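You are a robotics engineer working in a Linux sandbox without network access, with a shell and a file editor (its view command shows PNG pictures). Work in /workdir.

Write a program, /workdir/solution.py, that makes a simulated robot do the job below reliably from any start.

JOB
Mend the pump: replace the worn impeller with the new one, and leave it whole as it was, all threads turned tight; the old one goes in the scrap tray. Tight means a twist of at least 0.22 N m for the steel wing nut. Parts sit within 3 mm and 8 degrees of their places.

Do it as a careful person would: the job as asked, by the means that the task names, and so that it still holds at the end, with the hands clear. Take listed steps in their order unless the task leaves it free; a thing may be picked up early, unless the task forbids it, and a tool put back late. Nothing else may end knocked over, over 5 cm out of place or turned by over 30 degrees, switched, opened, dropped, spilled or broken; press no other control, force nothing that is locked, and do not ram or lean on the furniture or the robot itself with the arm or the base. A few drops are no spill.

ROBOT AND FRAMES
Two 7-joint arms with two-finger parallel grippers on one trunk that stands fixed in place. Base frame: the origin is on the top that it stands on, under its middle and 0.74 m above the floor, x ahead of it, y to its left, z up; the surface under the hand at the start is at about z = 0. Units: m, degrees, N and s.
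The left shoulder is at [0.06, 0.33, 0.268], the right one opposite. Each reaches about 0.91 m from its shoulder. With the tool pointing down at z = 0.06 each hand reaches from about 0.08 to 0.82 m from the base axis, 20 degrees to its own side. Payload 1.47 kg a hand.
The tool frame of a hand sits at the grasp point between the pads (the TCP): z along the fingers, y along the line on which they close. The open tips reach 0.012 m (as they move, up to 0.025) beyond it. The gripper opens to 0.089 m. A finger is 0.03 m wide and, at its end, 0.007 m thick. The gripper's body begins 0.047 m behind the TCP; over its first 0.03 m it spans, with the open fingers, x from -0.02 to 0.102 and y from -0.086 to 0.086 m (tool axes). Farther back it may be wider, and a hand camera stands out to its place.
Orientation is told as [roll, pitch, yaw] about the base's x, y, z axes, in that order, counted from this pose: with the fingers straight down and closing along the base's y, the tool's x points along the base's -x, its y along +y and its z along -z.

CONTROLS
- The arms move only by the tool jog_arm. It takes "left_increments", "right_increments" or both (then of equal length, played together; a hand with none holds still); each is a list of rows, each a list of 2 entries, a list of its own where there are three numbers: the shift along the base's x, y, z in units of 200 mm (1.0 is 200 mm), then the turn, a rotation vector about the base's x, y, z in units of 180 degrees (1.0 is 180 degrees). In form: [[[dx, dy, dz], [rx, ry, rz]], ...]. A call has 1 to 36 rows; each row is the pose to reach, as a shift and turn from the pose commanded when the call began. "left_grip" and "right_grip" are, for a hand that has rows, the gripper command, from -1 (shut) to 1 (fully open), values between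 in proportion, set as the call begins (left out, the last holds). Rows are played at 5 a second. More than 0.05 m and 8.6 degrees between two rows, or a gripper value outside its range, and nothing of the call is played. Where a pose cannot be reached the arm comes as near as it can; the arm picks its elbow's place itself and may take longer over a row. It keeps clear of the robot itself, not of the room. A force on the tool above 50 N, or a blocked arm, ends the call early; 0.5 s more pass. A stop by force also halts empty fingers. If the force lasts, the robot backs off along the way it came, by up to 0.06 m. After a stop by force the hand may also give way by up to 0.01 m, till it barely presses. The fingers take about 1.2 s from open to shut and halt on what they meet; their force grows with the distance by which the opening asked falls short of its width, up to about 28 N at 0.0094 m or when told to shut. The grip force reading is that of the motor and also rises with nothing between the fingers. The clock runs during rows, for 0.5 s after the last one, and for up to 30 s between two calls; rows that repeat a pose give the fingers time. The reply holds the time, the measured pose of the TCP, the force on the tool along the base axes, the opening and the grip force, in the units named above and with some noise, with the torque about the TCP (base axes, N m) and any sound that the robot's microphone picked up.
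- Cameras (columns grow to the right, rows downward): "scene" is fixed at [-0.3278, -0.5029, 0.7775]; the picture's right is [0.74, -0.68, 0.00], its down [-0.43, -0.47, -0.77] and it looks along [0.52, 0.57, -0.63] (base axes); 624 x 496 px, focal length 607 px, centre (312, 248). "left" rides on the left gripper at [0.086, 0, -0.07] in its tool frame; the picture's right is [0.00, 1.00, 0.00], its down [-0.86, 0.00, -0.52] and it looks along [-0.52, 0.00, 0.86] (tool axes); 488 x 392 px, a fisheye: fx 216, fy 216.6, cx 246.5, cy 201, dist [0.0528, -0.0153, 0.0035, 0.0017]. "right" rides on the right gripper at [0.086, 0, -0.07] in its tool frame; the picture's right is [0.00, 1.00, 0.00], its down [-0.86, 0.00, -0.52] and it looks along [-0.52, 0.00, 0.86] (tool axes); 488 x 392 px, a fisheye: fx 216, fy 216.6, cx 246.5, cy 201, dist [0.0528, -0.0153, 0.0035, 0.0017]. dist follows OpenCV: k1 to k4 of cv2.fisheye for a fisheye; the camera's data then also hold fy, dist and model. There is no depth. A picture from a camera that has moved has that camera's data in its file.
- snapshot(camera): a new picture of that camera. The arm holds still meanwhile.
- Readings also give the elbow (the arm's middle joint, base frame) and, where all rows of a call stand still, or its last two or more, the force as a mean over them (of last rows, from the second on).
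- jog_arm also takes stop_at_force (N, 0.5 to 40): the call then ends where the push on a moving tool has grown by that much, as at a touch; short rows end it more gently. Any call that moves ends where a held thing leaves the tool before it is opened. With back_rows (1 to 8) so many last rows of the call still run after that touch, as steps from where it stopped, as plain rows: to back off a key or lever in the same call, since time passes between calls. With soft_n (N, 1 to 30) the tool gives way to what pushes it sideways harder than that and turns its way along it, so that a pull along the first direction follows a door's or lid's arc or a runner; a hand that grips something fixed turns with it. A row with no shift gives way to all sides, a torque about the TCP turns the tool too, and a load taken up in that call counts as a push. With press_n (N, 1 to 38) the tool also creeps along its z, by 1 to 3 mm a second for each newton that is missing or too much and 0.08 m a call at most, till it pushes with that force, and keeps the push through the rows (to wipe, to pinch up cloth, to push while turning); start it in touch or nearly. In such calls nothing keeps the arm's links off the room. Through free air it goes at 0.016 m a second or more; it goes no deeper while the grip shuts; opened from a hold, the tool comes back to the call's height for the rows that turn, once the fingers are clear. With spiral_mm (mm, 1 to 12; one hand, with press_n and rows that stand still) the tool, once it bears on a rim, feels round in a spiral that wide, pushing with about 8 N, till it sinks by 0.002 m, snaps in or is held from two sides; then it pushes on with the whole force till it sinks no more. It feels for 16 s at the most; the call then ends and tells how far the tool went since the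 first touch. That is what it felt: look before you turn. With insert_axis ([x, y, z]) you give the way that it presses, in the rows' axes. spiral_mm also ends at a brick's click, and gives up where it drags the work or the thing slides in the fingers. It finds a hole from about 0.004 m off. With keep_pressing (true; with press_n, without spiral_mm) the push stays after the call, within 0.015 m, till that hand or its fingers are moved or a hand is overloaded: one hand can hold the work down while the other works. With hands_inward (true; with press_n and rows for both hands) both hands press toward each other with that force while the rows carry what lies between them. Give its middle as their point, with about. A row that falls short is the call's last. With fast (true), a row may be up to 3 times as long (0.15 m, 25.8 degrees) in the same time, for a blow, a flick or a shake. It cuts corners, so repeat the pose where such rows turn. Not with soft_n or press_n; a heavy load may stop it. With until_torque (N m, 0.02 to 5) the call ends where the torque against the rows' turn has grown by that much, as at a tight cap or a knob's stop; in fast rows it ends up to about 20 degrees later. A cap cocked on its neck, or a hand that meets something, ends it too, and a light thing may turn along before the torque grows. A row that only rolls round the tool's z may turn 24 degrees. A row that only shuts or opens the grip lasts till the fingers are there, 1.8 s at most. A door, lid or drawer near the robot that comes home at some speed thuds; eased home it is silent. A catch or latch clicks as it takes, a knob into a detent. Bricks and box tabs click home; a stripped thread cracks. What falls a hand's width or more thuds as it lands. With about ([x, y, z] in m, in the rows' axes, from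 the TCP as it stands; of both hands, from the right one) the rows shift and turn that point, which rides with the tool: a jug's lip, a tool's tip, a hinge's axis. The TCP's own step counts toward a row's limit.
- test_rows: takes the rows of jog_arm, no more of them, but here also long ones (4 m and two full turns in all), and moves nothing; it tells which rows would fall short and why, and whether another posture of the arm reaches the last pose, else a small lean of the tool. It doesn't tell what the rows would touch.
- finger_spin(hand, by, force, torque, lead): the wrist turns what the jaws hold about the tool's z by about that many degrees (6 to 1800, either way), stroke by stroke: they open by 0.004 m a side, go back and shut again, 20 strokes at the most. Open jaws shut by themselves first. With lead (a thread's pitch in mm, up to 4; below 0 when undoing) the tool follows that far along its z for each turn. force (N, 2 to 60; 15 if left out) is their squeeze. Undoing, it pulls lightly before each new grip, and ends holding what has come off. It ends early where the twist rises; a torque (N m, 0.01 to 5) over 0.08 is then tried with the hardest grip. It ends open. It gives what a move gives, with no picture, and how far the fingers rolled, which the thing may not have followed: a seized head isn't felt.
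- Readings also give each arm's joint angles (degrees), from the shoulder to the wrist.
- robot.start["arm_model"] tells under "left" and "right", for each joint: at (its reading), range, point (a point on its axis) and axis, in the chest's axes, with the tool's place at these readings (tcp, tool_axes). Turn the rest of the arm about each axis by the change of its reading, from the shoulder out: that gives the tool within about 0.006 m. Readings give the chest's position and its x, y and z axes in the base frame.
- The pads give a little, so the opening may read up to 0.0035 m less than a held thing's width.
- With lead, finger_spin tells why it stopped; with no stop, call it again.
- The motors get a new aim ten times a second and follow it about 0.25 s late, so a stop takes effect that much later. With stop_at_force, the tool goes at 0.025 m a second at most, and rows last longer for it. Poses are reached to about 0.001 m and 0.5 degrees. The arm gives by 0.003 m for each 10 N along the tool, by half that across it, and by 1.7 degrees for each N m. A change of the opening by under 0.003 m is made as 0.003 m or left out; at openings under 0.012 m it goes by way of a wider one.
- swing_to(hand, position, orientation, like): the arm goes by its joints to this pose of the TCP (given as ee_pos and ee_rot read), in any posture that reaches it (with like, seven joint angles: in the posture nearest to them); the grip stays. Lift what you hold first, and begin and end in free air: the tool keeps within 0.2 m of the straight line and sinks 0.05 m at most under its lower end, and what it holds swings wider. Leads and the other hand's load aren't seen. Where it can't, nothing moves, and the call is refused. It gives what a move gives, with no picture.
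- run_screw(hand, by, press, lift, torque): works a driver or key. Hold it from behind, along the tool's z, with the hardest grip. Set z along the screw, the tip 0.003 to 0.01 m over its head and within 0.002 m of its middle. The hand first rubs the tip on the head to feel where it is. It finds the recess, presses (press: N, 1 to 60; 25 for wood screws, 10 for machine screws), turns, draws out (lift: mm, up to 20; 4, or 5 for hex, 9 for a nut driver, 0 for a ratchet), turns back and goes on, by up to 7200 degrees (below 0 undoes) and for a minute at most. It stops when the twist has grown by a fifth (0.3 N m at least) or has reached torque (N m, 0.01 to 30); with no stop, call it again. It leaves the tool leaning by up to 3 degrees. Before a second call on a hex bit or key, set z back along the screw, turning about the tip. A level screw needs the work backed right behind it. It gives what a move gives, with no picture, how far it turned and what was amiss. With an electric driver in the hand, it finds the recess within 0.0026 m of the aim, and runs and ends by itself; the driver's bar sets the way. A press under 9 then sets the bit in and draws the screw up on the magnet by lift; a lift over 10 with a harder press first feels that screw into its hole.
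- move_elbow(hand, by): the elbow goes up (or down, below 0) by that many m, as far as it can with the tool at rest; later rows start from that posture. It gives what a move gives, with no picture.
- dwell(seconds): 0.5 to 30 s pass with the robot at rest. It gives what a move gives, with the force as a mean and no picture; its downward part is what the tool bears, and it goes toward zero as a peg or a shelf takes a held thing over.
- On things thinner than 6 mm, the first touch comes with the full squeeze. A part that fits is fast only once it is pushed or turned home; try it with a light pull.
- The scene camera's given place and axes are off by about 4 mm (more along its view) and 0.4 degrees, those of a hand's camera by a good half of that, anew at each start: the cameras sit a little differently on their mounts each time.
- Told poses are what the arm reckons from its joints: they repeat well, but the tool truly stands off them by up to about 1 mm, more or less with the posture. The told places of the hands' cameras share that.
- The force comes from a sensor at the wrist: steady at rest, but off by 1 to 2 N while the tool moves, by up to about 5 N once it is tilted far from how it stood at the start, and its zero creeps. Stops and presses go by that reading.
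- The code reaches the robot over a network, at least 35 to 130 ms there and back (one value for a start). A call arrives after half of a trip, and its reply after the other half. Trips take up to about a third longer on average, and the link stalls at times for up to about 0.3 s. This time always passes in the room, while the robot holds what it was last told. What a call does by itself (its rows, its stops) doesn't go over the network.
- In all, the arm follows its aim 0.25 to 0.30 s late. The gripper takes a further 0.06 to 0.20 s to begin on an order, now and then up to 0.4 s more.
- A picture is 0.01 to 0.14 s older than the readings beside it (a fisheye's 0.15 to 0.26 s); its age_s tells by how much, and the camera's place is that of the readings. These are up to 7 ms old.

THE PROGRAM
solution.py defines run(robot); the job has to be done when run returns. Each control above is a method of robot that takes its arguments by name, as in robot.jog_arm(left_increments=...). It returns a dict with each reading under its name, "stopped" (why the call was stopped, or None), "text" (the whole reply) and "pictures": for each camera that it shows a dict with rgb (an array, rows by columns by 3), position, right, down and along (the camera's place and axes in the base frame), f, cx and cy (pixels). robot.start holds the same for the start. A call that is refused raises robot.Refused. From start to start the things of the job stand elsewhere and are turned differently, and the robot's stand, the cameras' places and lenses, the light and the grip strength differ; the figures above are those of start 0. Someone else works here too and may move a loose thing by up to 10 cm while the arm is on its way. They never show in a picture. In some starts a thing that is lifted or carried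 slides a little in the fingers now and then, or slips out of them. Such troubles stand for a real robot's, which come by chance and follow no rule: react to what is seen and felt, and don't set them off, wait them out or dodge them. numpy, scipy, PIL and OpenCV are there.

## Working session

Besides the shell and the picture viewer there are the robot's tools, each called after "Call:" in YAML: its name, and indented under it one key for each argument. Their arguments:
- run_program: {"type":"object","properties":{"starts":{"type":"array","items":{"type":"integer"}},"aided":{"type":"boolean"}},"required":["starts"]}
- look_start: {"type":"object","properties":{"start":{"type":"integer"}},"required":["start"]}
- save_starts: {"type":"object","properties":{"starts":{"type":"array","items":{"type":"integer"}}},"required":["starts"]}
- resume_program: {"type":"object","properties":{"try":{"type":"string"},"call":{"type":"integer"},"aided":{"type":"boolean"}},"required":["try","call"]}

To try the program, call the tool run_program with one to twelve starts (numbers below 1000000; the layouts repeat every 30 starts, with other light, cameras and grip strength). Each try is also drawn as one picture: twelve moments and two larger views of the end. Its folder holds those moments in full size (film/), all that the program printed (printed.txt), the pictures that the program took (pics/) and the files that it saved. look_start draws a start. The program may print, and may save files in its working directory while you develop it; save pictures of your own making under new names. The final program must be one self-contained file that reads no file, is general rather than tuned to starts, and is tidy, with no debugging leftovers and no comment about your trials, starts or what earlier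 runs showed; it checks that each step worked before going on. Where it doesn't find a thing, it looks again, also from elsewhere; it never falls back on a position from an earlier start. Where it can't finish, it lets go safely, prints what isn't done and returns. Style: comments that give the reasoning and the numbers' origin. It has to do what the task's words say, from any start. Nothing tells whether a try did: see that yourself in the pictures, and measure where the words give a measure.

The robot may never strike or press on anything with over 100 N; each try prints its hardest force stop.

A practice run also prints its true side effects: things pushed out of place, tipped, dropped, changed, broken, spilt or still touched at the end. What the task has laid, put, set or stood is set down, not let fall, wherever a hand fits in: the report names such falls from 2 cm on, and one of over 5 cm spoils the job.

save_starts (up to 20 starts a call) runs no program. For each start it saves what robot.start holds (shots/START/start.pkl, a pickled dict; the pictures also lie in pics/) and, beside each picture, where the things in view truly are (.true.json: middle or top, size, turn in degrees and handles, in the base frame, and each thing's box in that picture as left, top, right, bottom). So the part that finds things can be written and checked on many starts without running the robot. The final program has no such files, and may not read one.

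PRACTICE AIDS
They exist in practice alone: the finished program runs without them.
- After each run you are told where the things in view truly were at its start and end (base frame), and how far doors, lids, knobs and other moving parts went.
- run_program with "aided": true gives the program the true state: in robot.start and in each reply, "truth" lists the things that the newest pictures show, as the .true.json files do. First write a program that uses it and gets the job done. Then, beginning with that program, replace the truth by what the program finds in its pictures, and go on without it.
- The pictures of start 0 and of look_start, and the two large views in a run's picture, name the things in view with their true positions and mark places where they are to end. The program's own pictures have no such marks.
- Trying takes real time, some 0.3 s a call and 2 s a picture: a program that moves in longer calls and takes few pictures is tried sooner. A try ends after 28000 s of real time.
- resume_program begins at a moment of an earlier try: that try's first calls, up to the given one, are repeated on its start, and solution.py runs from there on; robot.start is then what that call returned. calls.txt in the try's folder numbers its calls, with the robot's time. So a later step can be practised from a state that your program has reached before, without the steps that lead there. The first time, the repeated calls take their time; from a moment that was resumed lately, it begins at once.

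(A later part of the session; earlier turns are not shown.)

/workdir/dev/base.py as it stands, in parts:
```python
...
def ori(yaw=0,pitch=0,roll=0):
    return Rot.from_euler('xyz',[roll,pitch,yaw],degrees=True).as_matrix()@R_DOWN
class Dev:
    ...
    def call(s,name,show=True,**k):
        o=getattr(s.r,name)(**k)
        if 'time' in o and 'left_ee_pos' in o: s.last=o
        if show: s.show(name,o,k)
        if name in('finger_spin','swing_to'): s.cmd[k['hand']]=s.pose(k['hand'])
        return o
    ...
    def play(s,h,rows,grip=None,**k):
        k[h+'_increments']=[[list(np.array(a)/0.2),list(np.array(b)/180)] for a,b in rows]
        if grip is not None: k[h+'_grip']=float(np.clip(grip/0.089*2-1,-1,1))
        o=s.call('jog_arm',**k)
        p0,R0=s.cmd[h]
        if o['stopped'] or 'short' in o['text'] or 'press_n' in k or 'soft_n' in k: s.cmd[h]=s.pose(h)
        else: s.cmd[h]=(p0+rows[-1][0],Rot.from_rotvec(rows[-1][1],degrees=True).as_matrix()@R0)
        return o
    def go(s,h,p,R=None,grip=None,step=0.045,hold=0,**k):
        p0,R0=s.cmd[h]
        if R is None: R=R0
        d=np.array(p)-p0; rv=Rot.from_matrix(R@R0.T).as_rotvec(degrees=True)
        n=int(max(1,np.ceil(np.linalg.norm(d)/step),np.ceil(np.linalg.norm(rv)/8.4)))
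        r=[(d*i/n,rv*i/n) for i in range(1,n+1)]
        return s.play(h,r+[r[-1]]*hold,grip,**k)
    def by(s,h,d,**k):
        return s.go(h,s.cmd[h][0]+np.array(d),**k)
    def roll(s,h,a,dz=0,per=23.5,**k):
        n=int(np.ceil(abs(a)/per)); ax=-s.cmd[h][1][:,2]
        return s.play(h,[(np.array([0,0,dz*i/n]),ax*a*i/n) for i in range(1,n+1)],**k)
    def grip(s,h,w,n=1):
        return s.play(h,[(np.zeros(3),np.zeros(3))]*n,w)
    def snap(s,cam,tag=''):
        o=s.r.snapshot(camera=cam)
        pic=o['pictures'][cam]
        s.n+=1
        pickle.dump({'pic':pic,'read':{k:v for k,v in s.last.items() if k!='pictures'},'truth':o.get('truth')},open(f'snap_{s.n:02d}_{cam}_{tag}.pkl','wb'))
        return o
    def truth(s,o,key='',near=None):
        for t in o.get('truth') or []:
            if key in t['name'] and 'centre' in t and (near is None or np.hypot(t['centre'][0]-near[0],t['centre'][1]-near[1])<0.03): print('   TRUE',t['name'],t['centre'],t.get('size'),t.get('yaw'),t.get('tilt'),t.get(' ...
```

```bash
cd /workdir; grep -v "stops so far: 1, the hardest at 50 N'\]" runs/013_start0/printed.txt | cut -c1-230 | head -60; echo; head -48 runs/012_start0/printed.txt | cut -c1-200
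```

```text
jog r t 641.8 (2) [0.2371, 0.0502, 0.1996] [0.2, 0.0, 50.2] F [-0.8, -1.3, 2.8] T [0.0, 0.04, -0.03] w 0.0148 28.1 J [-11, -25, 69, 129, 26, 62, 173]
jog r t 643.2 (3) [0.2368, 0.05, 0.1986] [0.2, 0.0, 49.7] F [0.2, -0.3, 0.2] T [0.03, 0.03, -0.03] w 0.042 0.0 J [-11, -25, 69, 129, 26, 62, 173]
jog r t 648.6 (8) [0.2366, 0.0499, 0.1985] [0.0, 0.0, 49.9] F [0.9, -0.7, 0.4] T [-0.02, 0.01, -0.02] w 0.0148 27.8 J [36, -8, 27, 130, 4, 57, -168]
jog r t 653.3 (17) [0.2365, 0.0496, 0.1967] [0.2, 0.0, 49.8] F [0.7, 0.6, 0.4] T [0.02, 0.03, -0.03] w 0.0148 27.4 J [-14, -29, 72, 129, 31, 64, 170]
   TRUE steel wing nut [0.237, 0.049, 0.181] [0.035, 0.015, 0.02] -133.0 0 [0.171, 0.19]
jog r t 654.9 (20) [0.2367, 0.0495, 0.1977] [0.2, 0.0, 49.9] F [0.2, 0.0, 0.4] T [0.0, 0.04, -0.03] w 0.042 0.0 J [-14, -29, 71, 128, 31, 64, 170]
jog r t 660.1 (25) [0.2369, 0.0499, 0.1974] [0.1, 0.0, 49.8] F [-0.2, -0.2, 0.2] T [0.03, 0.03, -0.02] w 0.0148 27.9 J [35, -8, 28, 130, 5, 57, -168]
jog r t 664.7 (34) [0.2365, 0.0498, 0.1954] [0.0, -0.1, 49.7] F [0.9, -0.4, 0.1] T [0.12, 0.07, -0.03] w 0.0148 27.9 J [-17, -33, 73, 128, 34, 66, 167]
   TRUE steel wing nut [0.237, 0.049, 0.18] [0.035, 0.015, 0.02] -133.0 0 [0.17, 0.189]
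jog r t 666.2 (37) [0.2366, 0.0496, 0.1964] [0.0, 0.0, 49.8] F [-0.3, 0.0, 0.0] T [-0.02, -0.03, -0.03] w 0.042 0.0 J [-17, -33, 73, 128, 34, 66, 167]
jog r t 671.6 (42) [0.2365, 0.0498, 0.1962] [-0.1, 0.1, 49.9] F [-0.9, 0.6, 0.3] T [0.03, 0.04, -0.03] w 0.0148 28.3 J [34, -8, 29, 130, 4, 57, -168]
jog r t 677.1 (55) [0.2368, 0.0496, 0.1946] [0.2, -0.1, 49.9] F [1.0, 0.0, 0.3] T [0.06, 0.07, -0.01] w 0.0148 28.7 J [-17, -33, 73, 128, 35, 66, 167]
   TRUE steel wing nut [0.237, 0.049, 0.179] [0.035, 0.015, 0.02] -132.0 0 [0.169, 0.188]
jog r t 678.4 (58) [0.2368, 0.0499, 0.1957] [0.2, -0.1, 49.9] F [0.0, -0.1, 0.2] T [0.0, 0.0, -0.03] w 0.042 0.0 J [-17, -33, 73, 128, 35, 66, 167]
jog r t 683.9 (66) [0.2368, 0.0499, 0.1954] [0.0, 0.1, 49.9] F [-1.1, 0.4, 0.5] T [0.05, -0.01, -0.02] w 0.0148 28.2 J [34, -8, 29, 130, 5, 57, -168]
jog r t 689.3 (81) [0.2366, 0.0496, 0.1935] [0.0, 0.0, 49.6] F [0.3, 0.1, 0.3] T [0.08, 0.06, 0.0] w 0.0148 28.2 J [-17, -33, 73, 128, 35, 66, 167]
   TRUE steel wing nut [0.237, 0.049, 0.178] [0.035, 0.015, 0.02] -132.0 0 [0.168, 0.187]
jog r t 690.8 (84) [0.2366, 0.0499, 0.1943] [0.0, 0.0, 49.9] F [0.4, -0.6, 0.4] T [0.08, 0.09, -0.04] w 0.042 0.0 J [-17, -33, 73, 128, 35, 66, 167]
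jog r t 696.1 (90) [0.2365, 0.0496, 0.1939] [0.0, 0.1, 49.9] F [0.7, -0.6, 0.4] T [0.02, 0.04, -0.03] w 0.0148 27.8 J [34, -8, 30, 130, 5, 56, -168]
jog r t 701.1 (112) [0.2364, 0.0496, 0.1924] [0.1, 0.0, 49.8] F [-1.6, -2.3, 0.3] T [-0.01, 0.1, 0.01] w 0.0148 27.5 J [-17, -33, 73, 129, 35, 66, 167]
   TRUE steel wing nut [0.237, 0.049, 0.177] [0.035, 0.015, 0.02] -131.0 0 [0.167, 0.186]
jog r t 702.6 (117) [0.2368, 0.05, 0.1935] [0.1, 0.0, 49.8] F [0.3, -0.2, 0.2] T [0.01, 0.05, -0.03] w 0.042 0.1 J [-18, -33, 73, 128, 35, 66, 167]
jog r t 708.0 (125) [0.2367, 0.0497, 0.1932] [0.1, 0.1, 49.9] F [0.1, -0.6, 0.1] T [0.09, 0.05, -0.02] w 0.0148 28.1 J [33, -8, 30, 130, 5, 56, -169]
jog r t 709.4 (131) [0.2366, 0.0499, 0.1931] [0.1, 0.2, -2.2] F [0.3, 0.3, 0.6] T [0.01, 0.07, -0.02] w 0.0148 27.7 J [30, -8, 33, 130, 6, 56, -117]
   TEXT ['stops so far: 1, the hardest at 50 N', 'stopped in row 4 (right hand): the torque grew by the amount asked; the commanded pose is now the measured one']
   TRUE steel wing nut [0.237, 0.049, 0.177] [0.035, 0.015, 0.02] 178.0 0 [0.167, 0.186]
dwe r t 710.6 (136) [0.2366, 0.0499, 0.1931] [0.0, 0.2, -2.3] F [0.1, -0.1, 1.0] T [-0.06, 0.04, -0.02] w 0.0148 28.1 J [30, -8, 33, 130, 6, 56, -117]
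jog r t 712.0 (139) [0.2365, 0.0499, 0.1931] [0.0, 0.2, -2.3] F [0.2, -0.4, 0.5] T [0.04, 0.04, -0.03] w 0.042 0.2 J [30, -8, 33, 130, 6, 56, -117]
   TRUE steel wing nut [0.237, 0.049, 0.177] [0.035, 0.015, 0.02] 178.0 0 [0.167, 0.186]
jog r t 713.6 (143) [0.2366, 0.0499, 0.1931] [0.0, 0.2, -2.3] F [0.1, -0.3, 0.7] T [0.01, 0.02, -0.03] w 0.0148 27.4 J [30, -8, 33, 130, 6, 56, -117]
jog r t 714.4 (146) [0.2366, 0.05, 0.1931] [0.0, 0.2, -8.0] F [0.5, 0.3, 0.4] T [0.01, -0.02, -0.01] w 0.0148 27.6 J [30, -8, 33, 130, 6, 56, -111]
   TRUE steel wing nut [0.237, 0.049, 0.177] [0.035, 0.015, 0.02] 172.0 0 [0.167, 0.186]
jog r t 715.3 (151) [0.2366, 0.05, 0.1931] [0.0, 0.2, -13.9] F [0.1, -0.3, 0.9] T [0.02, 0.01, 0.03] w 0.0148 27.7 J [29, -8, 34, 130, 6, 56, -106]
   TRUE steel wing nut [0.237, 0.049, 0.177] [0.035, 0.015, 0.02] 166.0 0 [0.167, 0.186]
jog r t 716.4 (157) [0.2366, 0.0499, 0.1931] [0.1, 0.3, -20.0] F [0.4, -1.3, 2.3] T [-0.06, 0.18, 0.08] w 0.0148 28.2 J [29, -9, 34, 131, 6, 56, -100]
   TRUE steel wing nut [0.237, 0.049, 0.177] [0.035, 0.015, 0.02] 160.0 0 [0.167, 0.186]
jog r t 717.3 (163) [0.2367, 0.05, 0.1932] [0.0, 0.4, -25.9] F [0.5, 0.2, 0.4] T [0.07, 0.0, 0.05] w 0.0148 27.8 J [28, -9, 35, 130, 6, 56, -94]
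   TRUE steel wing nut [0.237, 0.049, 0.176] [0.035, 0.015, 0.02] 155.0 0 [0.167, 0.186]
jog r t 718.2 (170) [0.2367, 0.05, 0.1931] [-0.1, 0.4, -31.8] F [0.8, -0.3, 0.9] T [0.09, 0.1, 0.08] w 0.0148 28.0 J [28, -9, 35, 130, 6, 56, -88]
   TRUE steel wing nut [0.237, 0.049, 0.176] [0.035, 0.015, 0.02] 149.0 0 [0.167, 0.186]
jog r t 719.2 (176) [0.2367, 0.0501, 0.1932] [-0.2, 0.2, -37.9] F [0.5, -1.1, 1.7] T [0.0, 0.17, 0.05] w 0.0148 27.9 J [27, -8, 36, 130, 6, 56, -82]
   TRUE steel wing nut [0.237, 0.049, 0.176] [0.035, 0.015, 0.02] 145.0 0 [0.167, 0.186]
jog r t 720.2 (182) [0.2367, 0.0501, 0.1932] [-0.2, 0.3, -43.9] F [0.4, -0.3, 1.5] T [0.04, 0.07, 0.01] w 0.0148 28.1 J [27, -9, 36, 130, 6, 56, -76]
   TRUE steel wing nut [0.237, 0.049, 0.176] [0.035, 0.015, 0.02] 141.0 0 [0.167, 0.186]
jog r t 721.1 (188) [0.2368, 0.0501, 0.1932] [-0.2, 0.3, -50.2] F [-0.4, -1.1, 2.2] T [0.05, 0.0, -0.01] w 0.0148 27.9 J [26, -9, 36, 130, 6, 56, -70]
   TRUE steel wing nut [0.237, 0.049, 0.176] [0.035, 0.015, 0.02] 139.0 0 [0.167, 0.186]
jog r t 722.1 (194) [0.2367, 0.0501, 0.1932] [-0.2, 0.3, -56.2] F [0.4, -0.2, 0.2] T [0.06, 0.07, -0.04] w 0.0144 27.9 J [26, -9, 37, 130, 7, 56, -64]
   TRUE steel wing nut [0.237, 0.049, 0.176] [0.035, 0.015, 0.02] 139.0 0 [0.167, 0.186]
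jog r t 723.0 (199) [0.2368, 0.0501, 0.1932] [-0.2, 0.2, -61.9] F [0.9, -0.2, 0.4] T [0.09, 0.08, 0.05] w 0.014 28.0 J [25, -9, 37, 130, 7, 56, -58]
   TRUE steel wing nut [0.237, 0.049, 0.176] [0.035, 0.015, 0.02] 137.0 0 [0.167, 0.186]
jog r t 723.9 (206) [0.2368, 0.0501, 0.1932] [-0.3, 0.2, -67.8] F [0.0, -0.1, 0.3] T [-0.02, -0.06, 0.02] w 0.014 27.6 J [25, -9, 38, 130, 7, 56, -53]
   TRUE steel wing nut [0.237, 0.049, 0.176] [0.035, 0.015, 0.02] 131.0 0 [0.167, 0.186]
jog r t 724.9 (211) [0.2368, 0.0501, 0.1931] [-0.2, 0.2, -74.0] F [0.1, -0.3, 0.9] T [0.09, 0.1, 0.07] w 0.014 28.2 J [24, -9, 38, 130, 7, 56, -46]
   TRUE steel wing nut [0.237, 0.049, 0.176] [0.035, 0.015, 0.02] 125.0 0 [0.167, 0.186]
jog r t 725.8 (216) [0.2369, 0.0501, 0.1931] [-0.2, 0.2, -79.9] F [0.4, -0.9, 0.6] T [0.03, 0.04, 0.01] w 0.014 27.8 J [24, -9, 39, 130, 7, 56, -41]
   TRUE steel wing nut [0.237, 0.049, 0.176] [0.035, 0.015, 0.02] 119.0 0 [0.167, 0.186]
jog r t 726.7 (222) [0.2369, 0.0501, 0.1931] [-0.2, 0.2, -86.1] F [0.4, -0.8, 0.5] T [0.06, 0.05, 0.01] w 0.014 28.3 J [24, -9, 39, 130, 7, 56, -35]
   TRUE steel wing nut [0.237, 0.049, 0.176] [0.035, 0.015, 0.02] 113.0 0 [0.167, 0.186]

jog r t 455.7 (1) [0.0032, -0.1366, 0.1997] [-0.3, -0.1, -179.9] F [-0.1, -0.1, 0.2] T [0.02, 0.0, -0.02] w 0.0596 0.0 J [87, -61, 15, 164, 14, 76, 91]
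jog r t 457.1 (2) [0.1402, -0.1198, 0.2395] [-0.1, -0.3, -180.0] F [-0.1, -0.3, 0.1] T [0.04, 0.0, -0.03] w 0.0356 0.0 J [74, -53, -4, 155, -3, 77, 72]
jog r t 458.7 (4) [0.1398, -0.1201, 0.2397] [0.3, -0.2, -89.7] F [0.1, -0.1, 0.4] T [0.0, 0.02, -0.02] w 0.0356 0.0 J [99, -57, -22, 154, -19, 81, 0]
jog r t 459.9 (5) [0.0526, -0.1361, 0.1997] [0.5, -0.2, -89.7] F [0.2, -0.2, 0.2] T [0.03, 0.03, -0.02] w 0.0356 0.0 J [105, -62, -10, 165, -9, 77, 12]
jog r t 461.5 (7) [0.0532, -0.1365, 0.0697] [0.2, -0.3, -89.8] F [-0.2, -0.5, 0.6] T [0.07, -0.02, -0.02] w 0.0356 0.1 J [107, -48, -24, 181, -25, 47, 18]
jog r t 463.3 (9) [0.0527, -0.136, 0.0406] [0.2, -0.3, -89.8] F [0.3, -0.4, 0.3] T [0.05, 0.07, -0.01] w 0.0356 0.1 J [118, -41, -44, 181, -45, 40, 29]
   fix 2 [ 0.3 -0.1 -0.3]
jog r t 467.3 (13) [0.0527, -0.1359, 0.0407] [0.3, -0.2, -89.8] F [0.1, -0.1, 0.1] T [0.01, 0.01, -0.02] w 0.0211 28.1 J [118, -41, -44, 181, -45, 40, 29]
jog r t 468.7 (15) [0.053, -0.1363, 0.1995] [0.2, -0.2, -89.7] F [0.1, -0.1, -0.2] T [0.01, 0.02, -0.02] w 0.0211 27.8 J [124, -67, -25, 164, -23, 82, 27]
   fix 1 [ 0.1  0.1 -0.4]
jog r t 474.8 (27) [0.1748, 0.0506, 0.1861] [0.0, -0.3, -120.0] F [-0.2, -0.8, 0.9] T [0.01, 0.02, -0.02] w 0.0211 28.2 J [136, -21, -59, 134, -22, 59, 30]
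   TEXT ["stopped in row 4 (right hand): the force on the tool changed by as much as was asked; the commanded pose now lies on the row's line, as far along as the tool got"]
   TRUE new impeller [0.176, 0.051, 0.158] [0.076, 0.076, 0.026] 26.0 0 [0.145, 0.172]
jog r t 479.2 (37) [0.1744, 0.0491, 0.1528] [-0.1, 0.1, -120.1] F [0.2, -0.5, 1.1] T [0.01, 0.0, -0.03] w 0.0211 27.4 J [137, -17, -62, 138, -20, 51, 29]
   TEXT ['the right tool went since the first touch: [-0.0003, -0.0012, -0.033]', 'stopped in row 2 (right hand): it sank and bears again, or is held from two sides; the commanded pose is now the meas
jog r t 480.3 (39) [0.1742, 0.0494, 0.1528] [-0.1, 0.2, -120.0] F [0.0, -0.5, 1.0] T [0.02, 0.03, -0.03] w 0.0211 28.3 J [137, -17, -62, 138, -20, 51, 29]
   TEXT ["stopped in row 2 (right hand): the force on the tool changed by as much as was asked; the commanded pose now lies on the row's line, as far along as the tool got"]
   TRUE new impeller [0.175, 0.05, 0.125] [0.076, 0.076, 0.026] 26.0 1 [0.111, 0.139]
jog r t 481.5 (42) [0.1742, 0.0494, 0.1527] [-0.1, 0.2, -120.0] F [-0.4, -1.5, 2.9] T [0.02, 0.02, -0.03] w 0.0211 28.0 J [137, -17, -62, 138, -20, 51, 29]
jog r t 482.5 (44) [0.1741, 0.0495, 0.1526] [-0.1, 0.2, -120.0] F [-1.1, -4.5, 8.4] T [-0.02, -0.02, -0.03] w 0.0211 28.0 J [137, -17, -62, 138, -20, 51, 29]
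jog r t 483.5 (46) [0.1741, 0.0496, 0.1526] [-0.1, 0.2, -120.0] F [-1.3, -6.2, 11.3] T [-0.04, -0.01, -0.03] w 0.0211 28.2 J [137, -17, -62, 138, -20, 51, 28]
   TRUE new impeller [0.175, 0.05, 0.125] [0.076, 0.076, 0.026] 26.0 1 [0.111, 0.139]
jog r t 485.3 (49) [0.1741, 0.0495, 0.1527] [-0.1, 0.1, -120.0] F [0.2, -0.3, 0.2] T [0.04, 0.04, -0.03] w 0.0344 0.1 J [137, -17, -62, 138, -20, 51, 28]
   TRUE new impeller [0.175, 0.05, 0.125] [0.076, 0.076, 0.026] 26.0 0 [0.112, 0.138]
jog r t 488.3 (53) [0.3002, 0.0002, 0.2696] [0.1, 0.0, -79.9] F [-0.5, 0.0, 0.5] T [0.01, -0.06, -0.03] w 0.0312 0.1 J [134, -39, -63, 121, -34, 80, -16]
jog r t 495.7 (57) [0.2998, 0.0006, 0.1] [0.0, 0.0, -79.9] F [0.1, -0.4, 0.0] T [0.04, 0.03, -0.03] w 0.0312 0.1 J [146, -35, -89, 136, -46, 53, -12]
jog r t 499.4 (61) [0.2995, 0.0006, 0.0276] [0.0, 0.0, -79.9] F [-0.2, -0.2, -0.4] T [0.03, 0.0, -0.03] w 0.0312 0.0 J [159, -38, -108, 137, -56, 44, -6]
   fix 2 [ 0.5 -0.1  0.5]
jog r t 503.4 (65) [0.2996, 0.0007, 0.0281] [0.0, 0.0, -79.9] F [0.2, -0.6, 0.7] T [0.07, 0.06, -0.03] w 0.0176 27.6 J [159, -38, -108, 137, -56, 44, -6]
jog r t 505.2 (67) [0.2999, -0.0003, 0.2693] [0.1, 0.0, -79.9] F [0.2, -0.3, 0.2] T [0.04, 0.04, -0.03] w 0.0176 27.9 J [133, -38, -62, 121, -34, 79, -17]
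   fix 0 [-0.2  0.   0. ]
jog r t 509.9 (78) [0.1751, 0.0505, 0.1686] [0.0, -0.3, -119.9] F [-0.2, -0.3, 1.2] T [0.0, -0.01, -0.03] w 0.0176 28.0 J [135, -18, -59, 136, -19, 54, 28]
   TEXT ["stopped in row 6 (right hand): the force on the tool changed by as much as was asked; the commanded pose now lies on the row's line, as far along as the tool got"]
   TRUE impeller cap [0.175, 0.05, 0.146] [0.018, 0.018, 0.012] -130.0 0 [0.14, 0.152]
jog r t 511.1 (82) [0.175, 0.0507, 0.1685] [0.0, -0.2, -119.9] F [-0.4, -1.1, 2.9] T [0.05, 0.01, -0.03] w 0.0176 27.8 J [135, -18, -59, 136, -19, 54, 28]
   TRUE impeller cap [0.175, 0.05, 0.146] [0.018, 0.018, 0.012] -130.0 0 [0.14, 0.152]
jog r t 512.2 (87) [0.1751, 0.0507, 0.1684] [-0.1, -0.2, -119.9] F [-1.7, -2.1, 7.3] T [-0.03, 0.07, -0.03] w 0.0176 28.1 J [134, -18, -59, 136, -19, 54, 28]
   TRUE impeller cap [0.176, 0.05, 0.146] [0.018, 0.018, 0.012] -130.0 0 [0.14, 0.152]
jog r t 513.3 (91) [0.1751, 0.0508, 0.1683] [-0.1, -0.3, -119.9] F [-2.1, -3.4, 9.7] T [-0.04, 0.06, -0.03] w 0.0176 28.0 J [134, -18, -59, 136, -19, 54, 28]
   TRUE impeller cap [0.176, 0.05, 0.146] [0.018, 0.018, 0.012] -130.0 0 [0.14, 0.152]
jog r t 514.5 (95) [0.1747, 0.0499, 0.1671] [-0.1, -0.3, -119.9] F [-2.2, -5.2, 12.6] T [-0.09, 0.05, 0.0] w 0.0176 27.6 J [134, -18, -59, 136, -19, 54, 28]
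   TEXT ['heard: snap']
   TRUE impeller cap [0.175, 0.05, 0.145] [0.018, 0.018, 0.012] -131.0 0 [0.139, 0.151]
jog r t 515.6 (100) [0.1747, 0.05, 0.1671] [0.0, -0.3, -119.9] F [-2.8, -6.8, 15.3] T [-0.08, 0.05, 0.0] w 0.0176 28.1 J [134, -18, -59, 136, -19, 54, 28]
   TRUE impeller cap [0.175, 0.05, 0.145] [0.018, 0.018, 0.012] -132.0 0 [0.139, 0.151]
jog r t 516.8 (103) [0.1748, 0.0502, 0.167] [-0.1, -0.3, -119.9] F [-2.9, -8.9, 19.8] T [-0.17, 0.11, 0.0] w 0.0176 28.0 J [134, -18, -59, 136, -18, 54, 27]
   TRUE impeller cap [0.175, 0.05, 0.145] [0.018, 0.018, 0.012] -132.0 0 [0.139, 0.151]
jog r t 517.9 (107) [0.175, 0.0508, 0.1665] [-0.1, -0.3, -119.9] F [-2.7, -9.4, 20.5] T [-0.18, 0.11, 0.0] w 0.0176 28.2 J [135, -17, -59, 136, -18, 54, 27]
```

```bash
cd /workdir; tail -2 runs/013_start0/calls.txt; cat > dev/e11.py <<'EOF'
def run(robot):
    d=Dev(robot); H='right'
    C=np.array([0.175,0.05]); N=C+[0.062,0]
    def tr():
        o=d.snap(H,'nut'); d.truth(o,'nut',N); d.truth(o,'strainer',C); d.truth(o,'motor',C)
    for T in (0.15,0.2,0.25,0.3,0.35,0.4,0.5,0.6):
        if d.last['right_joint angles'][6]>80:
            d.grip(H,0.042); d.roll(H,180); d.grip(H,0.0)
        print('T',T)
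        o=d.roll(H,-90,per=4,until_torque=T); tr()
        d.call('dwell',seconds=0.5)
        d.roll(H,3)
EOF
cat dev/base.py dev/e11.py > solution.py
```

```text
461 726.7 s jog_arm
462 726.9 s snapshot
```

Call:
resume_program:
  try: "013_start0"
  call: 461
  aided: true

```text
start 0: the program ran to its end; ended at 758 s after 32 calls; force stops 0; side effects: su nut0 is still touched; picture: runs/014_start0/film.png
truly, at the start (base frame, m): pump gasket middle [0.175, 0.05, 0.101], turned -90.0 degrees; new impeller middle [0.053, -0.136, 0.013], turned 57.0 degrees; pump housing middle [0.184, 0.042, 0.129], turned -90.0 degrees; pump strainer middle [0.175, 0.05, 0.164], turned -90.0 degrees; steel wing nut middle [0.237, 0.05, 0.177], turned -90.0 degrees; steel wing nut middle [0.144, 0.104, 0.177], turned -90.0 degrees; steel wing nut middle [0.144, -0.004, 0.177], turned -90.0 degrees; scrap tray top [0.225, -0.113, 0.004], turned 84.0 degrees; pump leaflet middle [0.463, 0.07, 0.133], turned -92.0 degrees; pump motor middle [0.175, 0.05, 0.088], turned -90.0 degrees; scrap tray middle [0.225, -0.113, 0.014], turned -96.0 degrees
truly, at the end (base frame, m): pump gasket middle [0.175, 0.049, 0.101], turned -90.0 degrees; new impeller middle [0.053, -0.136, 0.013], turned 57.0 degrees; pump housing middle [0.184, 0.041, 0.129], turned -90.0 degrees; pump strainer middle [0.176, 0.05, 0.168], turned -90.0 degrees; impeller cap middle [0.3, 0.0, 0.006], turned -90.0 degrees; steel wing nut middle [0.237, 0.049, 0.176], turned 41.0 degrees; steel wing nut middle [0.33, -0.29, 0.01], turned 71.0 degrees; steel wing nut middle [0.33, -0.342, 0.01], turned 70.0 degrees; worn impeller middle [0.225, -0.113, 0.017], turned -90.0 degrees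; scrap tray top [0.225, -0.113, 0.004], turned 84.0 degrees; pump motor middle [0.175, 0.05, 0.088], turned -90.0 degrees; scrap tray middle [0.225, -0.113, 0.014], turned -96.0 degrees; pump leaflet middle [0.466, 0.078, 0.133], turned -91.0 degrees
 [0.176, 0.05, 0.168] [0.146, 0.146, 0.05] -90.0 5 [0.137, 0.199]
   TRUE pump motor [0.175, 0.05, 0.088] [0.148, 0.148, 0.175] -90.0 0 [0.0, 0.175]
dwe r t 749.6 (111) [0.2372, 0.0501, 0.1932] [-0.1, -0.8, -144.7] F [0.3, -0.3, 0.7] T [0.05, 0.06, 0.02] w 0.014 28.0 J [19, -9, 44, 130, 8, 57, 22]
   TEXT ['stops so far: 1, the hardest at 50 N']
jog r t 750.5 (114) [0.2373, 0.0502, 0.1932] [-0.1, -0.8, -142.5] F [0.4, 0.2, 0.7] T [0.03, 0.07, -0.28] w 0.0144 28.1 J [19, -9, 43, 130, 8, 57, 20]
   TEXT ['stops so far: 1, the hardest at 50 N']
T 0.5
jog r t 752.6 (124) [0.2373, 0.0501, 0.1932] [0.1, -0.9, -154.6] F [0.1, -0.8, 0.8] T [0.07, 0.0, -0.1] w 0.014 27.9 J [18, -9, 44, 130, 8, 57, 32]
   TEXT ['stops so far: 1, the hardest at 50 N', 'stopped in row 4 (right hand): the torque grew by the amount asked; the commanded pose is now the measured one']
   TRUE steel wing nut [0.237, 0.049, 0.176] [0.035, 0.015, 0.02] 45.0 0 [0.166, 0.186]
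   TRUE pump strainer [0.176, 0.05, 0.168] [0.146, 0.146, 0.05] -90.0 5 [0.137, 0.199]
   TRUE pump motor [0.175, 0.05, 0.088] [0.148, 0.148, 0.175] -90.0 0 [0.0, 0.175]
dwe r t 753.9 (131) [0.2372, 0.0501, 0.1932] [0.1, -0.9, -154.4] F [-0.3, -0.9, 1.1] T [0.09, 0.05, -0.01] w 0.014 28.4 J [18, -9, 44, 130, 8, 57, 32]
   TEXT ['stops so far: 1, the hardest at 50 N']
jog r t 754.7 (134) [0.2373, 0.0502, 0.1932] [0.1, -0.9, -151.9] F [0.0, -0.1, 0.3] T [0.01, 0.04, -0.25] w 0.0144 27.8 J [18, -9, 44, 130, 8, 57, 30]
   TEXT ['stops so far: 1, the hardest at 50 N']
T 0.6
jog r t 755.9 (137) [0.2375, 0.0502, 0.1932] [0.1, -0.8, -157.8] F [0.6, -0.2, 0.6] T [0.07, 0.0, -0.22] w 0.0144 27.4 J [18, -9, 44, 130, 8, 57, 35]
   TEXT ['stops so far: 1, the hardest at 50 N', 'stopped in row 4 (right hand): the torque grew by the amount asked; the commanded pose is now the measured one']
   TRUE steel wing nut [0.237, 0.049, 0.176] [0.035, 0.015, 0.02] 40.0 0 [0.166, 0.186]
   TRUE pump strainer [0.176, 0.05, 0.168] [0.146, 0.146, 0.05] -90.0 5 [0.137, 0.199]
   TRUE pump motor [0.175, 0.05, 0.088] [0.148, 0.148, 0.175] -90.0 0 [0.0, 0.175]
dwe r t 757.1 (144) [0.2375, 0.0502, 0.1932] [0.1, -0.8, -157.5] F [1.3, -0.1, 0.3] T [0.13, 0.07, -0.15] w 0.0144 28.3 J [18, -9, 44, 130, 8, 57, 35]
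   TEXT ['stops so far: 1, the hardest at 50 N']
jog r t 758.0 (147) [0.2373, 0.0501, 0.1932] [0.1, -0.9, -154.6] F [0.4, -0.2, 0.8] T [0.04, 0.05, -0.27] w 0.0144 27.5 J [18, -9, 44, 130, 8, 57, 32]
   TEXT ['stops so far: 1, the hardest at 50 N']
```

```bash
cd /workdir; grep -v "stops so far: 1, the hardest at 50 N'\]" runs/014_start0/printed.txt | grep -v "motor\|strainer" | sed 's/stops so far: 1, the hardest at 50 N//; s/; the commanded pose.*//' | cut -c1-150
```

```text
T 0.15
jog r t 728.3 (5) [0.237, 0.0501, 0.193] [-0.2, 0.1, -99.3] F [-0.5, -0.2, 1.0] T [0.01, 0.0, -0.12] w 0.014 28.0 J [22, -9, 40, 130, 7, 56, -21]
   TEXT ['', 'stopped in row 5 (right hand): the torque grew by the amount asked
   TRUE steel wing nut [0.237, 0.049, 0.176] [0.035, 0.015, 0.02] 100.0 0 [0.167, 0.186]
dwe r t 729.5 (12) [0.237, 0.0501, 0.193] [-0.2, 0.2, -99.2] F [-0.1, -0.2, 1.0] T [0.0, 0.07, -0.05] w 0.014 27.7 J [22, -9, 40, 130, 7, 56, -22]
jog r t 730.4 (16) [0.237, 0.0501, 0.193] [-0.2, 0.2, -96.1] F [0.9, 0.5, 0.1] T [0.04, 0.13, -0.15] w 0.014 27.7 J [23, -9, 40, 130, 7, 56, -25]
T 0.2
jog r t 731.5 (19) [0.237, 0.0501, 0.193] [-0.2, 0.1, -99.8] F [-0.5, -1.1, 1.1] T [0.08, -0.03, -0.12] w 0.014 27.8 J [22, -9, 40, 130, 7, 56, -21]
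   TEXT ['', 'stopped in row 3 (right hand): the torque grew by the amount asked
   TRUE steel wing nut [0.237, 0.049, 0.176] [0.035, 0.015, 0.02] 99.0 0 [0.167, 0.186]
dwe r t 732.7 (25) [0.237, 0.0501, 0.193] [-0.2, 0.1, -99.6] F [-0.7, -0.9, 1.2] T [0.07, 0.01, -0.08] w 0.014 27.6 J [23, -9, 40, 130, 7, 56, -21]
jog r t 733.5 (28) [0.237, 0.0501, 0.193] [-0.1, 0.1, -96.9] F [-0.5, -1.4, 1.3] T [0.07, 0.02, -0.12] w 0.014 28.1 J [23, -9, 40, 130, 7, 56, -24]
T 0.25
jog r t 736.0 (41) [0.2371, 0.0501, 0.1931] [-0.4, -0.2, -113.2] F [-0.3, -0.7, 1.4] T [-0.01, 0.09, -0.22] w 0.014 27.8 J [21, -9, 41, 130, 7, 57, -8
   TEXT ['', 'stopped in row 6 (right hand): the torque grew by the amount asked
   TRUE steel wing nut [0.237, 0.049, 0.176] [0.035, 0.015, 0.02] 86.0 0 [0.167, 0.186]
dwe r t 737.2 (47) [0.2371, 0.0501, 0.1931] [-0.4, -0.2, -112.9] F [0.4, -0.3, 0.9] T [0.0, 0.06, -0.1] w 0.014 28.5 J [21, -9, 41, 130, 8, 57, -8]
jog r t 738.1 (50) [0.2371, 0.0501, 0.1931] [-0.4, -0.3, -110.1] F [0.3, -0.2, 0.6] T [0.1, 0.0, -0.26] w 0.014 27.9 J [22, -9, 41, 130, 7, 57, -11]
T 0.3
jog r t 739.4 (57) [0.2371, 0.0501, 0.1931] [-0.3, -0.3, -117.2] F [-0.1, -0.3, 0.8] T [0.04, 0.07, -0.18] w 0.014 27.5 J [21, -9, 41, 130, 7, 57, -4]
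   TEXT ['', 'stopped in row 3 (right hand): the torque grew by the amount asked
   TRUE steel wing nut [0.237, 0.049, 0.176] [0.035, 0.015, 0.02] 82.0 0 [0.167, 0.186]
dwe r t 740.6 (63) [0.2371, 0.0501, 0.1931] [-0.4, -0.3, -116.9] F [0.2, -0.2, 0.7] T [0.05, 0.03, -0.08] w 0.014 28.0 J [21, -9, 41, 130, 7, 57, -4]
jog r t 741.4 (66) [0.2371, 0.0501, 0.1931] [-0.3, -0.4, -114.3] F [-0.2, 0.2, 1.2] T [-0.04, 0.08, -0.29] w 0.014 28.3 J [21, -9, 41, 130, 7, 57, -6]
T 0.35
jog r t 744.0 (80) [0.2372, 0.0501, 0.1931] [-0.3, -0.6, -135.3] F [-0.1, -0.5, 0.8] T [0.04, -0.01, -0.07] w 0.014 28.2 J [20, -9, 43, 130, 8, 57, 13
   TEXT ['', 'stopped in row 7 (right hand): the torque grew by the amount asked
   TRUE steel wing nut [0.237, 0.049, 0.176] [0.035, 0.015, 0.02] 64.0 0 [0.166, 0.186]
dwe r t 745.5 (88) [0.2372, 0.0501, 0.1931] [-0.3, -0.5, -135.2] F [0.5, 0.0, 0.6] T [0.07, -0.01, 0.0] w 0.014 27.6 J [20, -9, 43, 130, 8, 57, 13]
jog r t 746.3 (93) [0.2372, 0.0501, 0.1931] [-0.3, -0.6, -132.3] F [0.1, -0.5, 1.3] T [-0.05, 0.04, -0.13] w 0.014 28.1 J [20, -9, 43, 130, 8, 57, 10]
T 0.4
jog r t 748.4 (104) [0.2372, 0.0501, 0.1932] [-0.1, -0.8, -144.8] F [0.2, -0.3, 0.5] T [0.03, 0.0, -0.06] w 0.014 27.9 J [19, -9, 44, 130, 8, 57, 23]
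   TEXT ['', 'stopped in row 4 (right hand): the torque grew by the amount asked
   TRUE steel wing nut [0.237, 0.049, 0.176] [0.035, 0.015, 0.02] 55.0 0 [0.166, 0.186]
dwe r t 749.6 (111) [0.2372, 0.0501, 0.1932] [-0.1, -0.8, -144.7] F [0.3, -0.3, 0.7] T [0.05, 0.06, 0.02] w 0.014 28.0 J [19, -9, 44, 130, 8, 57, 22]
jog r t 750.5 (114) [0.2373, 0.0502, 0.1932] [-0.1, -0.8, -142.5] F [0.4, 0.2, 0.7] T [0.03, 0.07, -0.28] w 0.0144 28.1 J [19, -9, 43, 130, 8, 57, 20]
T 0.5
jog r t 752.6 (124) [0.2373, 0.0501, 0.1932] [0.1, -0.9, -154.6] F [0.1, -0.8, 0.8] T [0.07, 0.0, -0.1] w 0.014 27.9 J [18, -9, 44, 130, 8, 57, 32]
   TEXT ['', 'stopped in row 4 (right hand): the torque grew by the amount asked
   TRUE steel wing nut [0.237, 0.049, 0.176] [0.035, 0.015, 0.02] 45.0 0 [0.166, 0.186]
dwe r t 753.9 (131) [0.2372, 0.0501, 0.1932] [0.1, -0.9, -154.4] F [-0.3, -0.9, 1.1] T [0.09, 0.05, -0.01] w 0.014 28.4 J [18, -9, 44, 130, 8, 57, 32]
jog r t 754.7 (134) [0.2373, 0.0502, 0.1932] [0.1, -0.9, -151.9] F [0.0, -0.1, 0.3] T [0.01, 0.04, -0.25] w 0.0144 27.8 J [18, -9, 44, 130, 8, 57, 30]
T 0.6
jog r t 755.9 (137) [0.2375, 0.0502, 0.1932] [0.1, -0.8, -157.8] F [0.6, -0.2, 0.6] T [0.07, 0.0, -0.22] w 0.0144 27.4 J [18, -9, 44, 130, 8, 57, 35]
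   TEXT ['', 'stopped in row 4 (right hand): the torque grew by the amount asked
   TRUE steel wing nut [0.237, 0.049, 0.176] [0.035, 0.015, 0.02] 40.0 0 [0.166, 0.186]
dwe r t 757.1 (144) [0.2375, 0.0502, 0.1932] [0.1, -0.8, -157.5] F [1.3, -0.1, 0.3] T [0.13, 0.07, -0.15] w 0.0144 28.3 J [18, -9, 44, 130, 8, 57, 35]
jog r t 758.0 (147) [0.2373, 0.0501, 0.1932] [0.1, -0.9, -154.6] F [0.4, -0.2, 0.8] T [0.04, 0.05, -0.27] w 0.0144 27.5 J [18, -9, 44, 130, 8, 57, 32]
```

```bash
cd /workdir; cat > dev/e12.py <<'EOF'
def run(robot):
    d=Dev(robot); H='right'
    d.go('left',[0.3,0.5,0.38],show=False)
    tr=[t for t in robot.start['truth'] if t['name']=='pump strainer'][0]
    C=np.array(tr['centre'][:2]); N=C+[0.062,0]
    mode=int(round(robot.start['right_ee_pos'][0]*1e4))
    def yaw():
        o=robot.snapshot(camera=H)
        for t in o['truth']:
            if 'nut' in t['name'] and np.hypot(*(np.array(t['centre'][:2])-N))<0.02: return t['yaw'],t['centre'],[u['yaw'] for u in o['truth'] if 'motor' in u['name']]
    def myyaw(): return d.last['right_ee_rot'][2]
    def regrip():
        d.play(H,[(np.zeros(3),np.zeros(3))],0.04,show=False)
        y=yaw()[0]; a=(y-myyaw()+90)%180-90
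        j=d.last['right_joint angles'][6]
        if j-a>70: a+=180
        if j-a<-120: a-=180
        if abs(a)>0.5: d.roll(H,a,show=False)
        d.play(H,[(np.zeros(3),np.zeros(3))],0.0,show=False)
    def test(sg,T):
        regrip(); t0=d.last['right_wrist_torque'][2]; y0=myyaw()
        o=d.roll(H,sg*90,per=5,until_torque=T,show=False)
        print('T',sg*T,'t0',t0,'hand',round((myyaw()-y0+180)%360-180,1),'stop',bool(o['stopped']),'nut',yaw(),'Tend',o['right_wrist_torque'],o['right_grip_width'],[l for l in o['text'].split('\n') if 'heard' in l])
        return o
    d.go(H,[*N,0.30],ori(-90),grip=0.04,show=False); d.go(H,[*N,0.1955]); print(yaw())
    for T in (0.1,0.15,0.2,0.25,0.3,0.4,0.5):
        if not test(1,T)['stopped']: break
    regrip(); d.roll(H,90,show=False); print(yaw())
    for T in (0.08,0.08,0.12,0.16,0.2,0.25,0.3,0.35,0.4,0.5,0.6,0.7,0.85,1.0): test(-1,T)
    d.grip(H,0.04); d.by(H,[0,0,0.1])
EOF
cat dev/base.py dev/e12.py > solution.py
```

```text
(no output)
```

Call:
run_program:
  starts: [0,1]
  aided: true

```text
start 0: the program ran to its end; ended at 129 s after 105 calls; force stops 0; side effects: none; picture: runs/015_start0/film.png
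truly, at the start (base frame, m): pump gasket middle [0.175, 0.05, 0.101], turned -90.0 degrees; new impeller middle [0.053, -0.136, 0.013], turned 57.0 degrees; pump housing middle [0.184, 0.042, 0.129], turned -90.0 degrees; pump strainer middle [0.175, 0.05, 0.164], turned -90.0 degrees; steel wing nut middle [0.237, 0.05, 0.177], turned -90.0 degrees; steel wing nut middle [0.144, 0.104, 0.177], turned -90.0 degrees; steel wing nut middle [0.144, -0.004, 0.177], turned -90.0 degrees; scrap tray top [0.225, -0.113, 0.004], turned 84.0 degrees; pump leaflet middle [0.463, 0.07, 0.133], turned -92.0 degrees; pump motor middle [0.175, 0.05, 0.088], turned -90.0 degrees; scrap tray middle [0.225, -0.113, 0.014], turned -96.0 degrees
truly, at the end (base frame, m): pump gasket middle [0.176, 0.05, 0.101], turned -91.0 degrees; new impeller middle [0.053, -0.136, 0.013], turned 57.0 degrees; pump housing middle [0.185, 0.041, 0.129], turned -91.0 degrees; pump strainer middle [0.176, 0.05, 0.164], turned -91.0 degrees; steel wing nut middle [0.238, 0.049, 0.177], turned 164.0 degrees; steel wing nut middle [0.146, 0.104, 0.177], turned -91.0 degrees; steel wing nut middle [0.144, -0.004, 0.177], turned -91.0 degrees; scrap tray top [0.225, -0.113, 0.004], turned 84.0 degrees; pump motor middle [0.176, 0.05, 0.088], turned -91.0 degrees; pump leaflet middle [0.463, 0.07, 0.133], turned -92.0 degrees; scrap tray middle [0.225, -0.113, 0.014], turned -96.0 degrees
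jog r t 7.4 (10) [0.2366, 0.0495, 0.1955] [-0.1, -0.1, -90.0] F [-0.1, -0.4, -0.3] T [0.05, -0.01, 0.01] w 0.0396 0.1 J [58, -7, 6, 130, 1, 56, -25]
(-90.0, [0.237, 0.05, 0.177], [-90.0])
T 0.1 t0 0.02 hand 3.9 stop True nut (-86.0, [0.237, 0.05, 0.177], [-90.0]) Tend [0.03, -0.05, 0.1] 0.0148 []
T 0.15 t0 0.01 hand 90.0 stop False nut (4.0, [0.237, 0.05, 0.177], [-90.0]) Tend [0.2, -0.1, -0.03] 0.0148 []
(92.0, [0.238, 0.047, 0.177], [-92.0])
T -0.08 t0 -0.01 hand -90.0 stop False nut (-4.0, [0.238, 0.047, 0.177], [-92.0]) Tend [-0.1, -0.19, 0.03] 0.0148 []
T -0.08 t0 0.0 hand -89.9 stop False nut (-77.0, [0.238, 0.047, 0.177], [-92.0]) Tend [0.0, 0.03, -0.04] 0.0144 []
T -0.12 t0 0.0 hand -16.6 stop True nut (-92.0, [0.238, 0.047, 0.177], [-92.0]) Tend [0.06, -0.04, -0.08] 0.0148 []
T -0.16 t0 0.0 hand -30.5 stop True nut (-103.0, [0.238, 0.047, 0.177], [-92.0]) Tend [0.06, -0.14, -0.07] 0.014 []
T -0.2 t0 0.02 hand -27.9 stop True nut (-112.0, [0.238, 0.047, 0.177], [-92.0]) Tend [-0.01, 0.01, -0.13] 0.014 []
T -0.25 t0 0.03 hand -25.3 stop True nut (-118.0, [0.238, 0.047, 0.177], [-92.0]) Tend [-0.02, -0.12, -0.15] 0.0144 []
T -0.3 t0 -0.01 hand -25.0 stop True nut (-126.0, [0.238, 0.047, 0.177], [-92.0]) Tend [0.05, 0.02, -0.22] 0.0144 []
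T -0.35 t0 0.04 hand -22.0 stop True nut (-131.0, [0.238, 0.047, 0.177], [-92.0]) Tend [0.0, -0.07, -0.18] 0.0144 []
T -0.4 t0 -0.03 hand -22.7 stop True nut (-136.0, [0.238, 0.047, 0.177], [-92.0]) Tend [0.08, 0.02, -0.23] 0.0144 []
T -0.5 t0 -0.02 hand -23.9 stop True nut (-141.0, [0.238, 0.047, 0.177], [-92.0]) Tend [-0.01, 0.0, -0.13] 0.0144 []
T -0.6 t0 -0.05 hand -26.0 stop True nut (-148.0, [0.238, 0.047, 0.177], [-92.0]) Tend [0.04, -0.02, -0.2] 0.014 []
T -0.7 t0 0.01 hand -39.7 stop True nut (-167.0, [0.238, 0.047, 0.177], [-92.0]) Tend [-0.11, -0.06, 0.3] 0.0144 []
T -0.85 t0 0.02 hand -22.6 stop True nut (-168.0, [0.238, 0.047, 0.177], [-92.0]) Tend [-0.05, 0.04, 0.34] 0.0148 []
T -1.0 t0 -0.01 hand -88.9 stop False nut (164.0, [0.236, 0.052, 0.179], [-93.0]) Tend [-0.62, 0.15, 0.85] 0.0252 []
jog r t 127.4 (518) [0.2449, 0.0382, 0.1934] [1.4, 2.2, 102.9] F [-0.2, 0.0, -0.1] T [0.0, -0.04, -0.01] w 0.0396 0.0 J [69, -6, -6, 129, -1, 59, 141]
jog r t 128.7 (519) [0.2385, 0.0473, 0.293] [-0.1, 0.6, 101.1] F [-0.4, -0.1, -0.4] T [0.01, -0.05, -0.02] w 0.0396 0.0 J [68, -11, -3, 118, -1, 73, 144]

start 1: the program ran to its end; ended at 114 s after 99 calls; force stops 0; side effects: none; picture: runs/015_start1/film.png
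truly, at the start (base frame, m): pump gasket middle [0.175, 0.05, 0.101], turned -90.0 degrees; new impeller middle [0.112, -0.126, 0.013], turned 46.0 degrees; pump housing middle [0.184, 0.042, 0.129], turned -90.0 degrees; pump strainer middle [0.175, 0.05, 0.164], turned -90.0 degrees; steel wing nut middle [0.237, 0.05, 0.177], turned -90.0 degrees; steel wing nut middle [0.144, 0.104, 0.177], turned -90.0 degrees; steel wing nut middle [0.144, -0.004, 0.177], turned -90.0 degrees; scrap tray top [0.245, -0.156, 0.004], turned 86.0 degrees; pump leaflet middle [0.415, 0.165, 0.133], turned -98.0 degrees; pump motor middle [0.175, 0.05, 0.088], turned -90.0 degrees; scrap tray middle [0.245, -0.156, 0.014], turned -94.0 degrees
truly, at the end (base frame, m): pump gasket middle [0.175, 0.05, 0.101], turned -90.0 degrees; new impeller middle [0.112, -0.126, 0.013], turned 46.0 degrees; pump housing middle [0.184, 0.042, 0.129], turned -90.0 degrees; pump strainer middle [0.175, 0.05, 0.164], turned -90.0 degrees; steel wing nut middle [0.237, 0.05, 0.177], turned -171.0 degrees; steel wing nut middle [0.144, 0.104, 0.177], turned -90.0 degrees; steel wing nut middle [0.144, -0.004, 0.177], turned -90.0 degrees; scrap tray top [0.245, -0.156, 0.004], turned 86.0 degrees; pump motor middle [0.175, 0.05, 0.088], turned -90.0 degrees; pump leaflet middle [0.415, 0.165, 0.133], turned -98.0 degrees; scrap tray middle [0.245, -0.156, 0.014], turned -94.0 degrees
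jog r t 6.3 (8) [0.2367, 0.0495, 0.1958] [0.2, -0.1, -90.1] F [0.2, 0.0, 0.7] T [0.0, 0.04, 0.02] w 0.0396 0.0 J [59, -7, 5, 130, 0, 56, -25]
(-90.0, [0.237, 0.05, 0.177], [-90.0])
T 0.1 t0 -0.01 hand 90.0 stop False nut (-1.0, [0.237, 0.05, 0.177], [-90.0]) Tend [-0.08, -0.01, -0.01] 0.0148 []
(89.0, [0.237, 0.05, 0.177], [-90.0])
T -0.08 t0 -0.01 hand -89.8 stop False nut (0.0, [0.237, 0.05, 0.177], [-90.0]) Tend [0.05, -0.02, -0.02] 0.0148 []
T -0.08 t0 0.01 hand -80.7 stop True nut (-81.0, [0.237, 0.05, 0.177], [-90.0]) Tend [0.04, -0.07, -0.02] 0.0148 []
T -0.12 t0 0.01 hand -11.7 stop True nut (-92.0, [0.237, 0.05, 0.177], [-90.0]) Tend [-0.01, -0.05, -0.06] 0.0148 []
T -0.16 t0 0.01 hand -28.3 stop True nut (-101.0, [0.237, 0.05, 0.177], [-90.0]) Tend [0.02, 0.06, 0.03] 0.014 []
T -0.2 t0 0.02 hand -25.7 stop True nut (-107.0, [0.237, 0.05, 0.177], [-90.0]) Tend [0.03, 0.04, -0.15] 0.014 []
T -0.25 t0 0.03 hand -26.1 stop True nut (-114.0, [0.237, 0.05, 0.177], [-90.0]) Tend [0.03, -0.04, -0.1] 0.014 []
T -0.3 t0 0.01 hand -24.2 stop True nut (-119.0, [0.237, 0.05, 0.177], [-90.0]) Tend [0.0, -0.01, -0.15] 0.014 []
T -0.35 t0 0.02 hand -24.3 stop True nut (-125.0, [0.237, 0.05, 0.177], [-90.0]) Tend [0.12, 0.13, -0.2] 0.0144 []
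T -0.4 t0 0.03 hand -24.7 stop True nut (-131.0, [0.237, 0.05, 0.177], [-90.0]) Tend [0.05, 0.03, -0.2] 0.0144 []
T -0.5 t0 0.04 hand -24.0 stop True nut (-138.0, [0.237, 0.05, 0.177], [-90.0]) Tend [0.09, -0.01, -0.16] 0.0144 []
T -0.6 t0 -0.06 hand -25.3 stop True nut (-146.0, [0.237, 0.05, 0.177], [-90.0]) Tend [-0.02, -0.03, -0.18] 0.0144 []
T -0.7 t0 0.01 hand -28.1 stop True nut (-155.0, [0.237, 0.05, 0.177], [-90.0]) Tend [-0.01, 0.0, -0.07] 0.014 []
T -0.85 t0 0.03 hand -26.2 stop True nut (-162.0, [0.237, 0.05, 0.177], [-90.0]) Tend [0.03, 0.02, -0.06] 0.014 []
T -1.0 t0 0.0 hand -28.6 stop True nut (-171.0, [0.237, 0.05, 0.177], [-90.0]) Tend [0.02, 0.01, -0.05] 0.014 []
jog r t 112.4 (438) [0.2372, 0.05, 0.1928] [0.0, 0.4, 169.7] F [0.0, -0.3, -0.1] T [0.04, 0.0, 0.01] w 0.0403 0.0 J [76, -7, -11, 131, -2, 56, 77]
jog r t 113.6 (440) [0.2371, 0.0497, 0.2932] [-0.1, 0.4, 169.7] F [0.3, -0.6, 0.1] T [0.09, 0.04, 0.01] w 0.0403 0.1 J [75, -11, -9, 118, -2, 72, 77]
```

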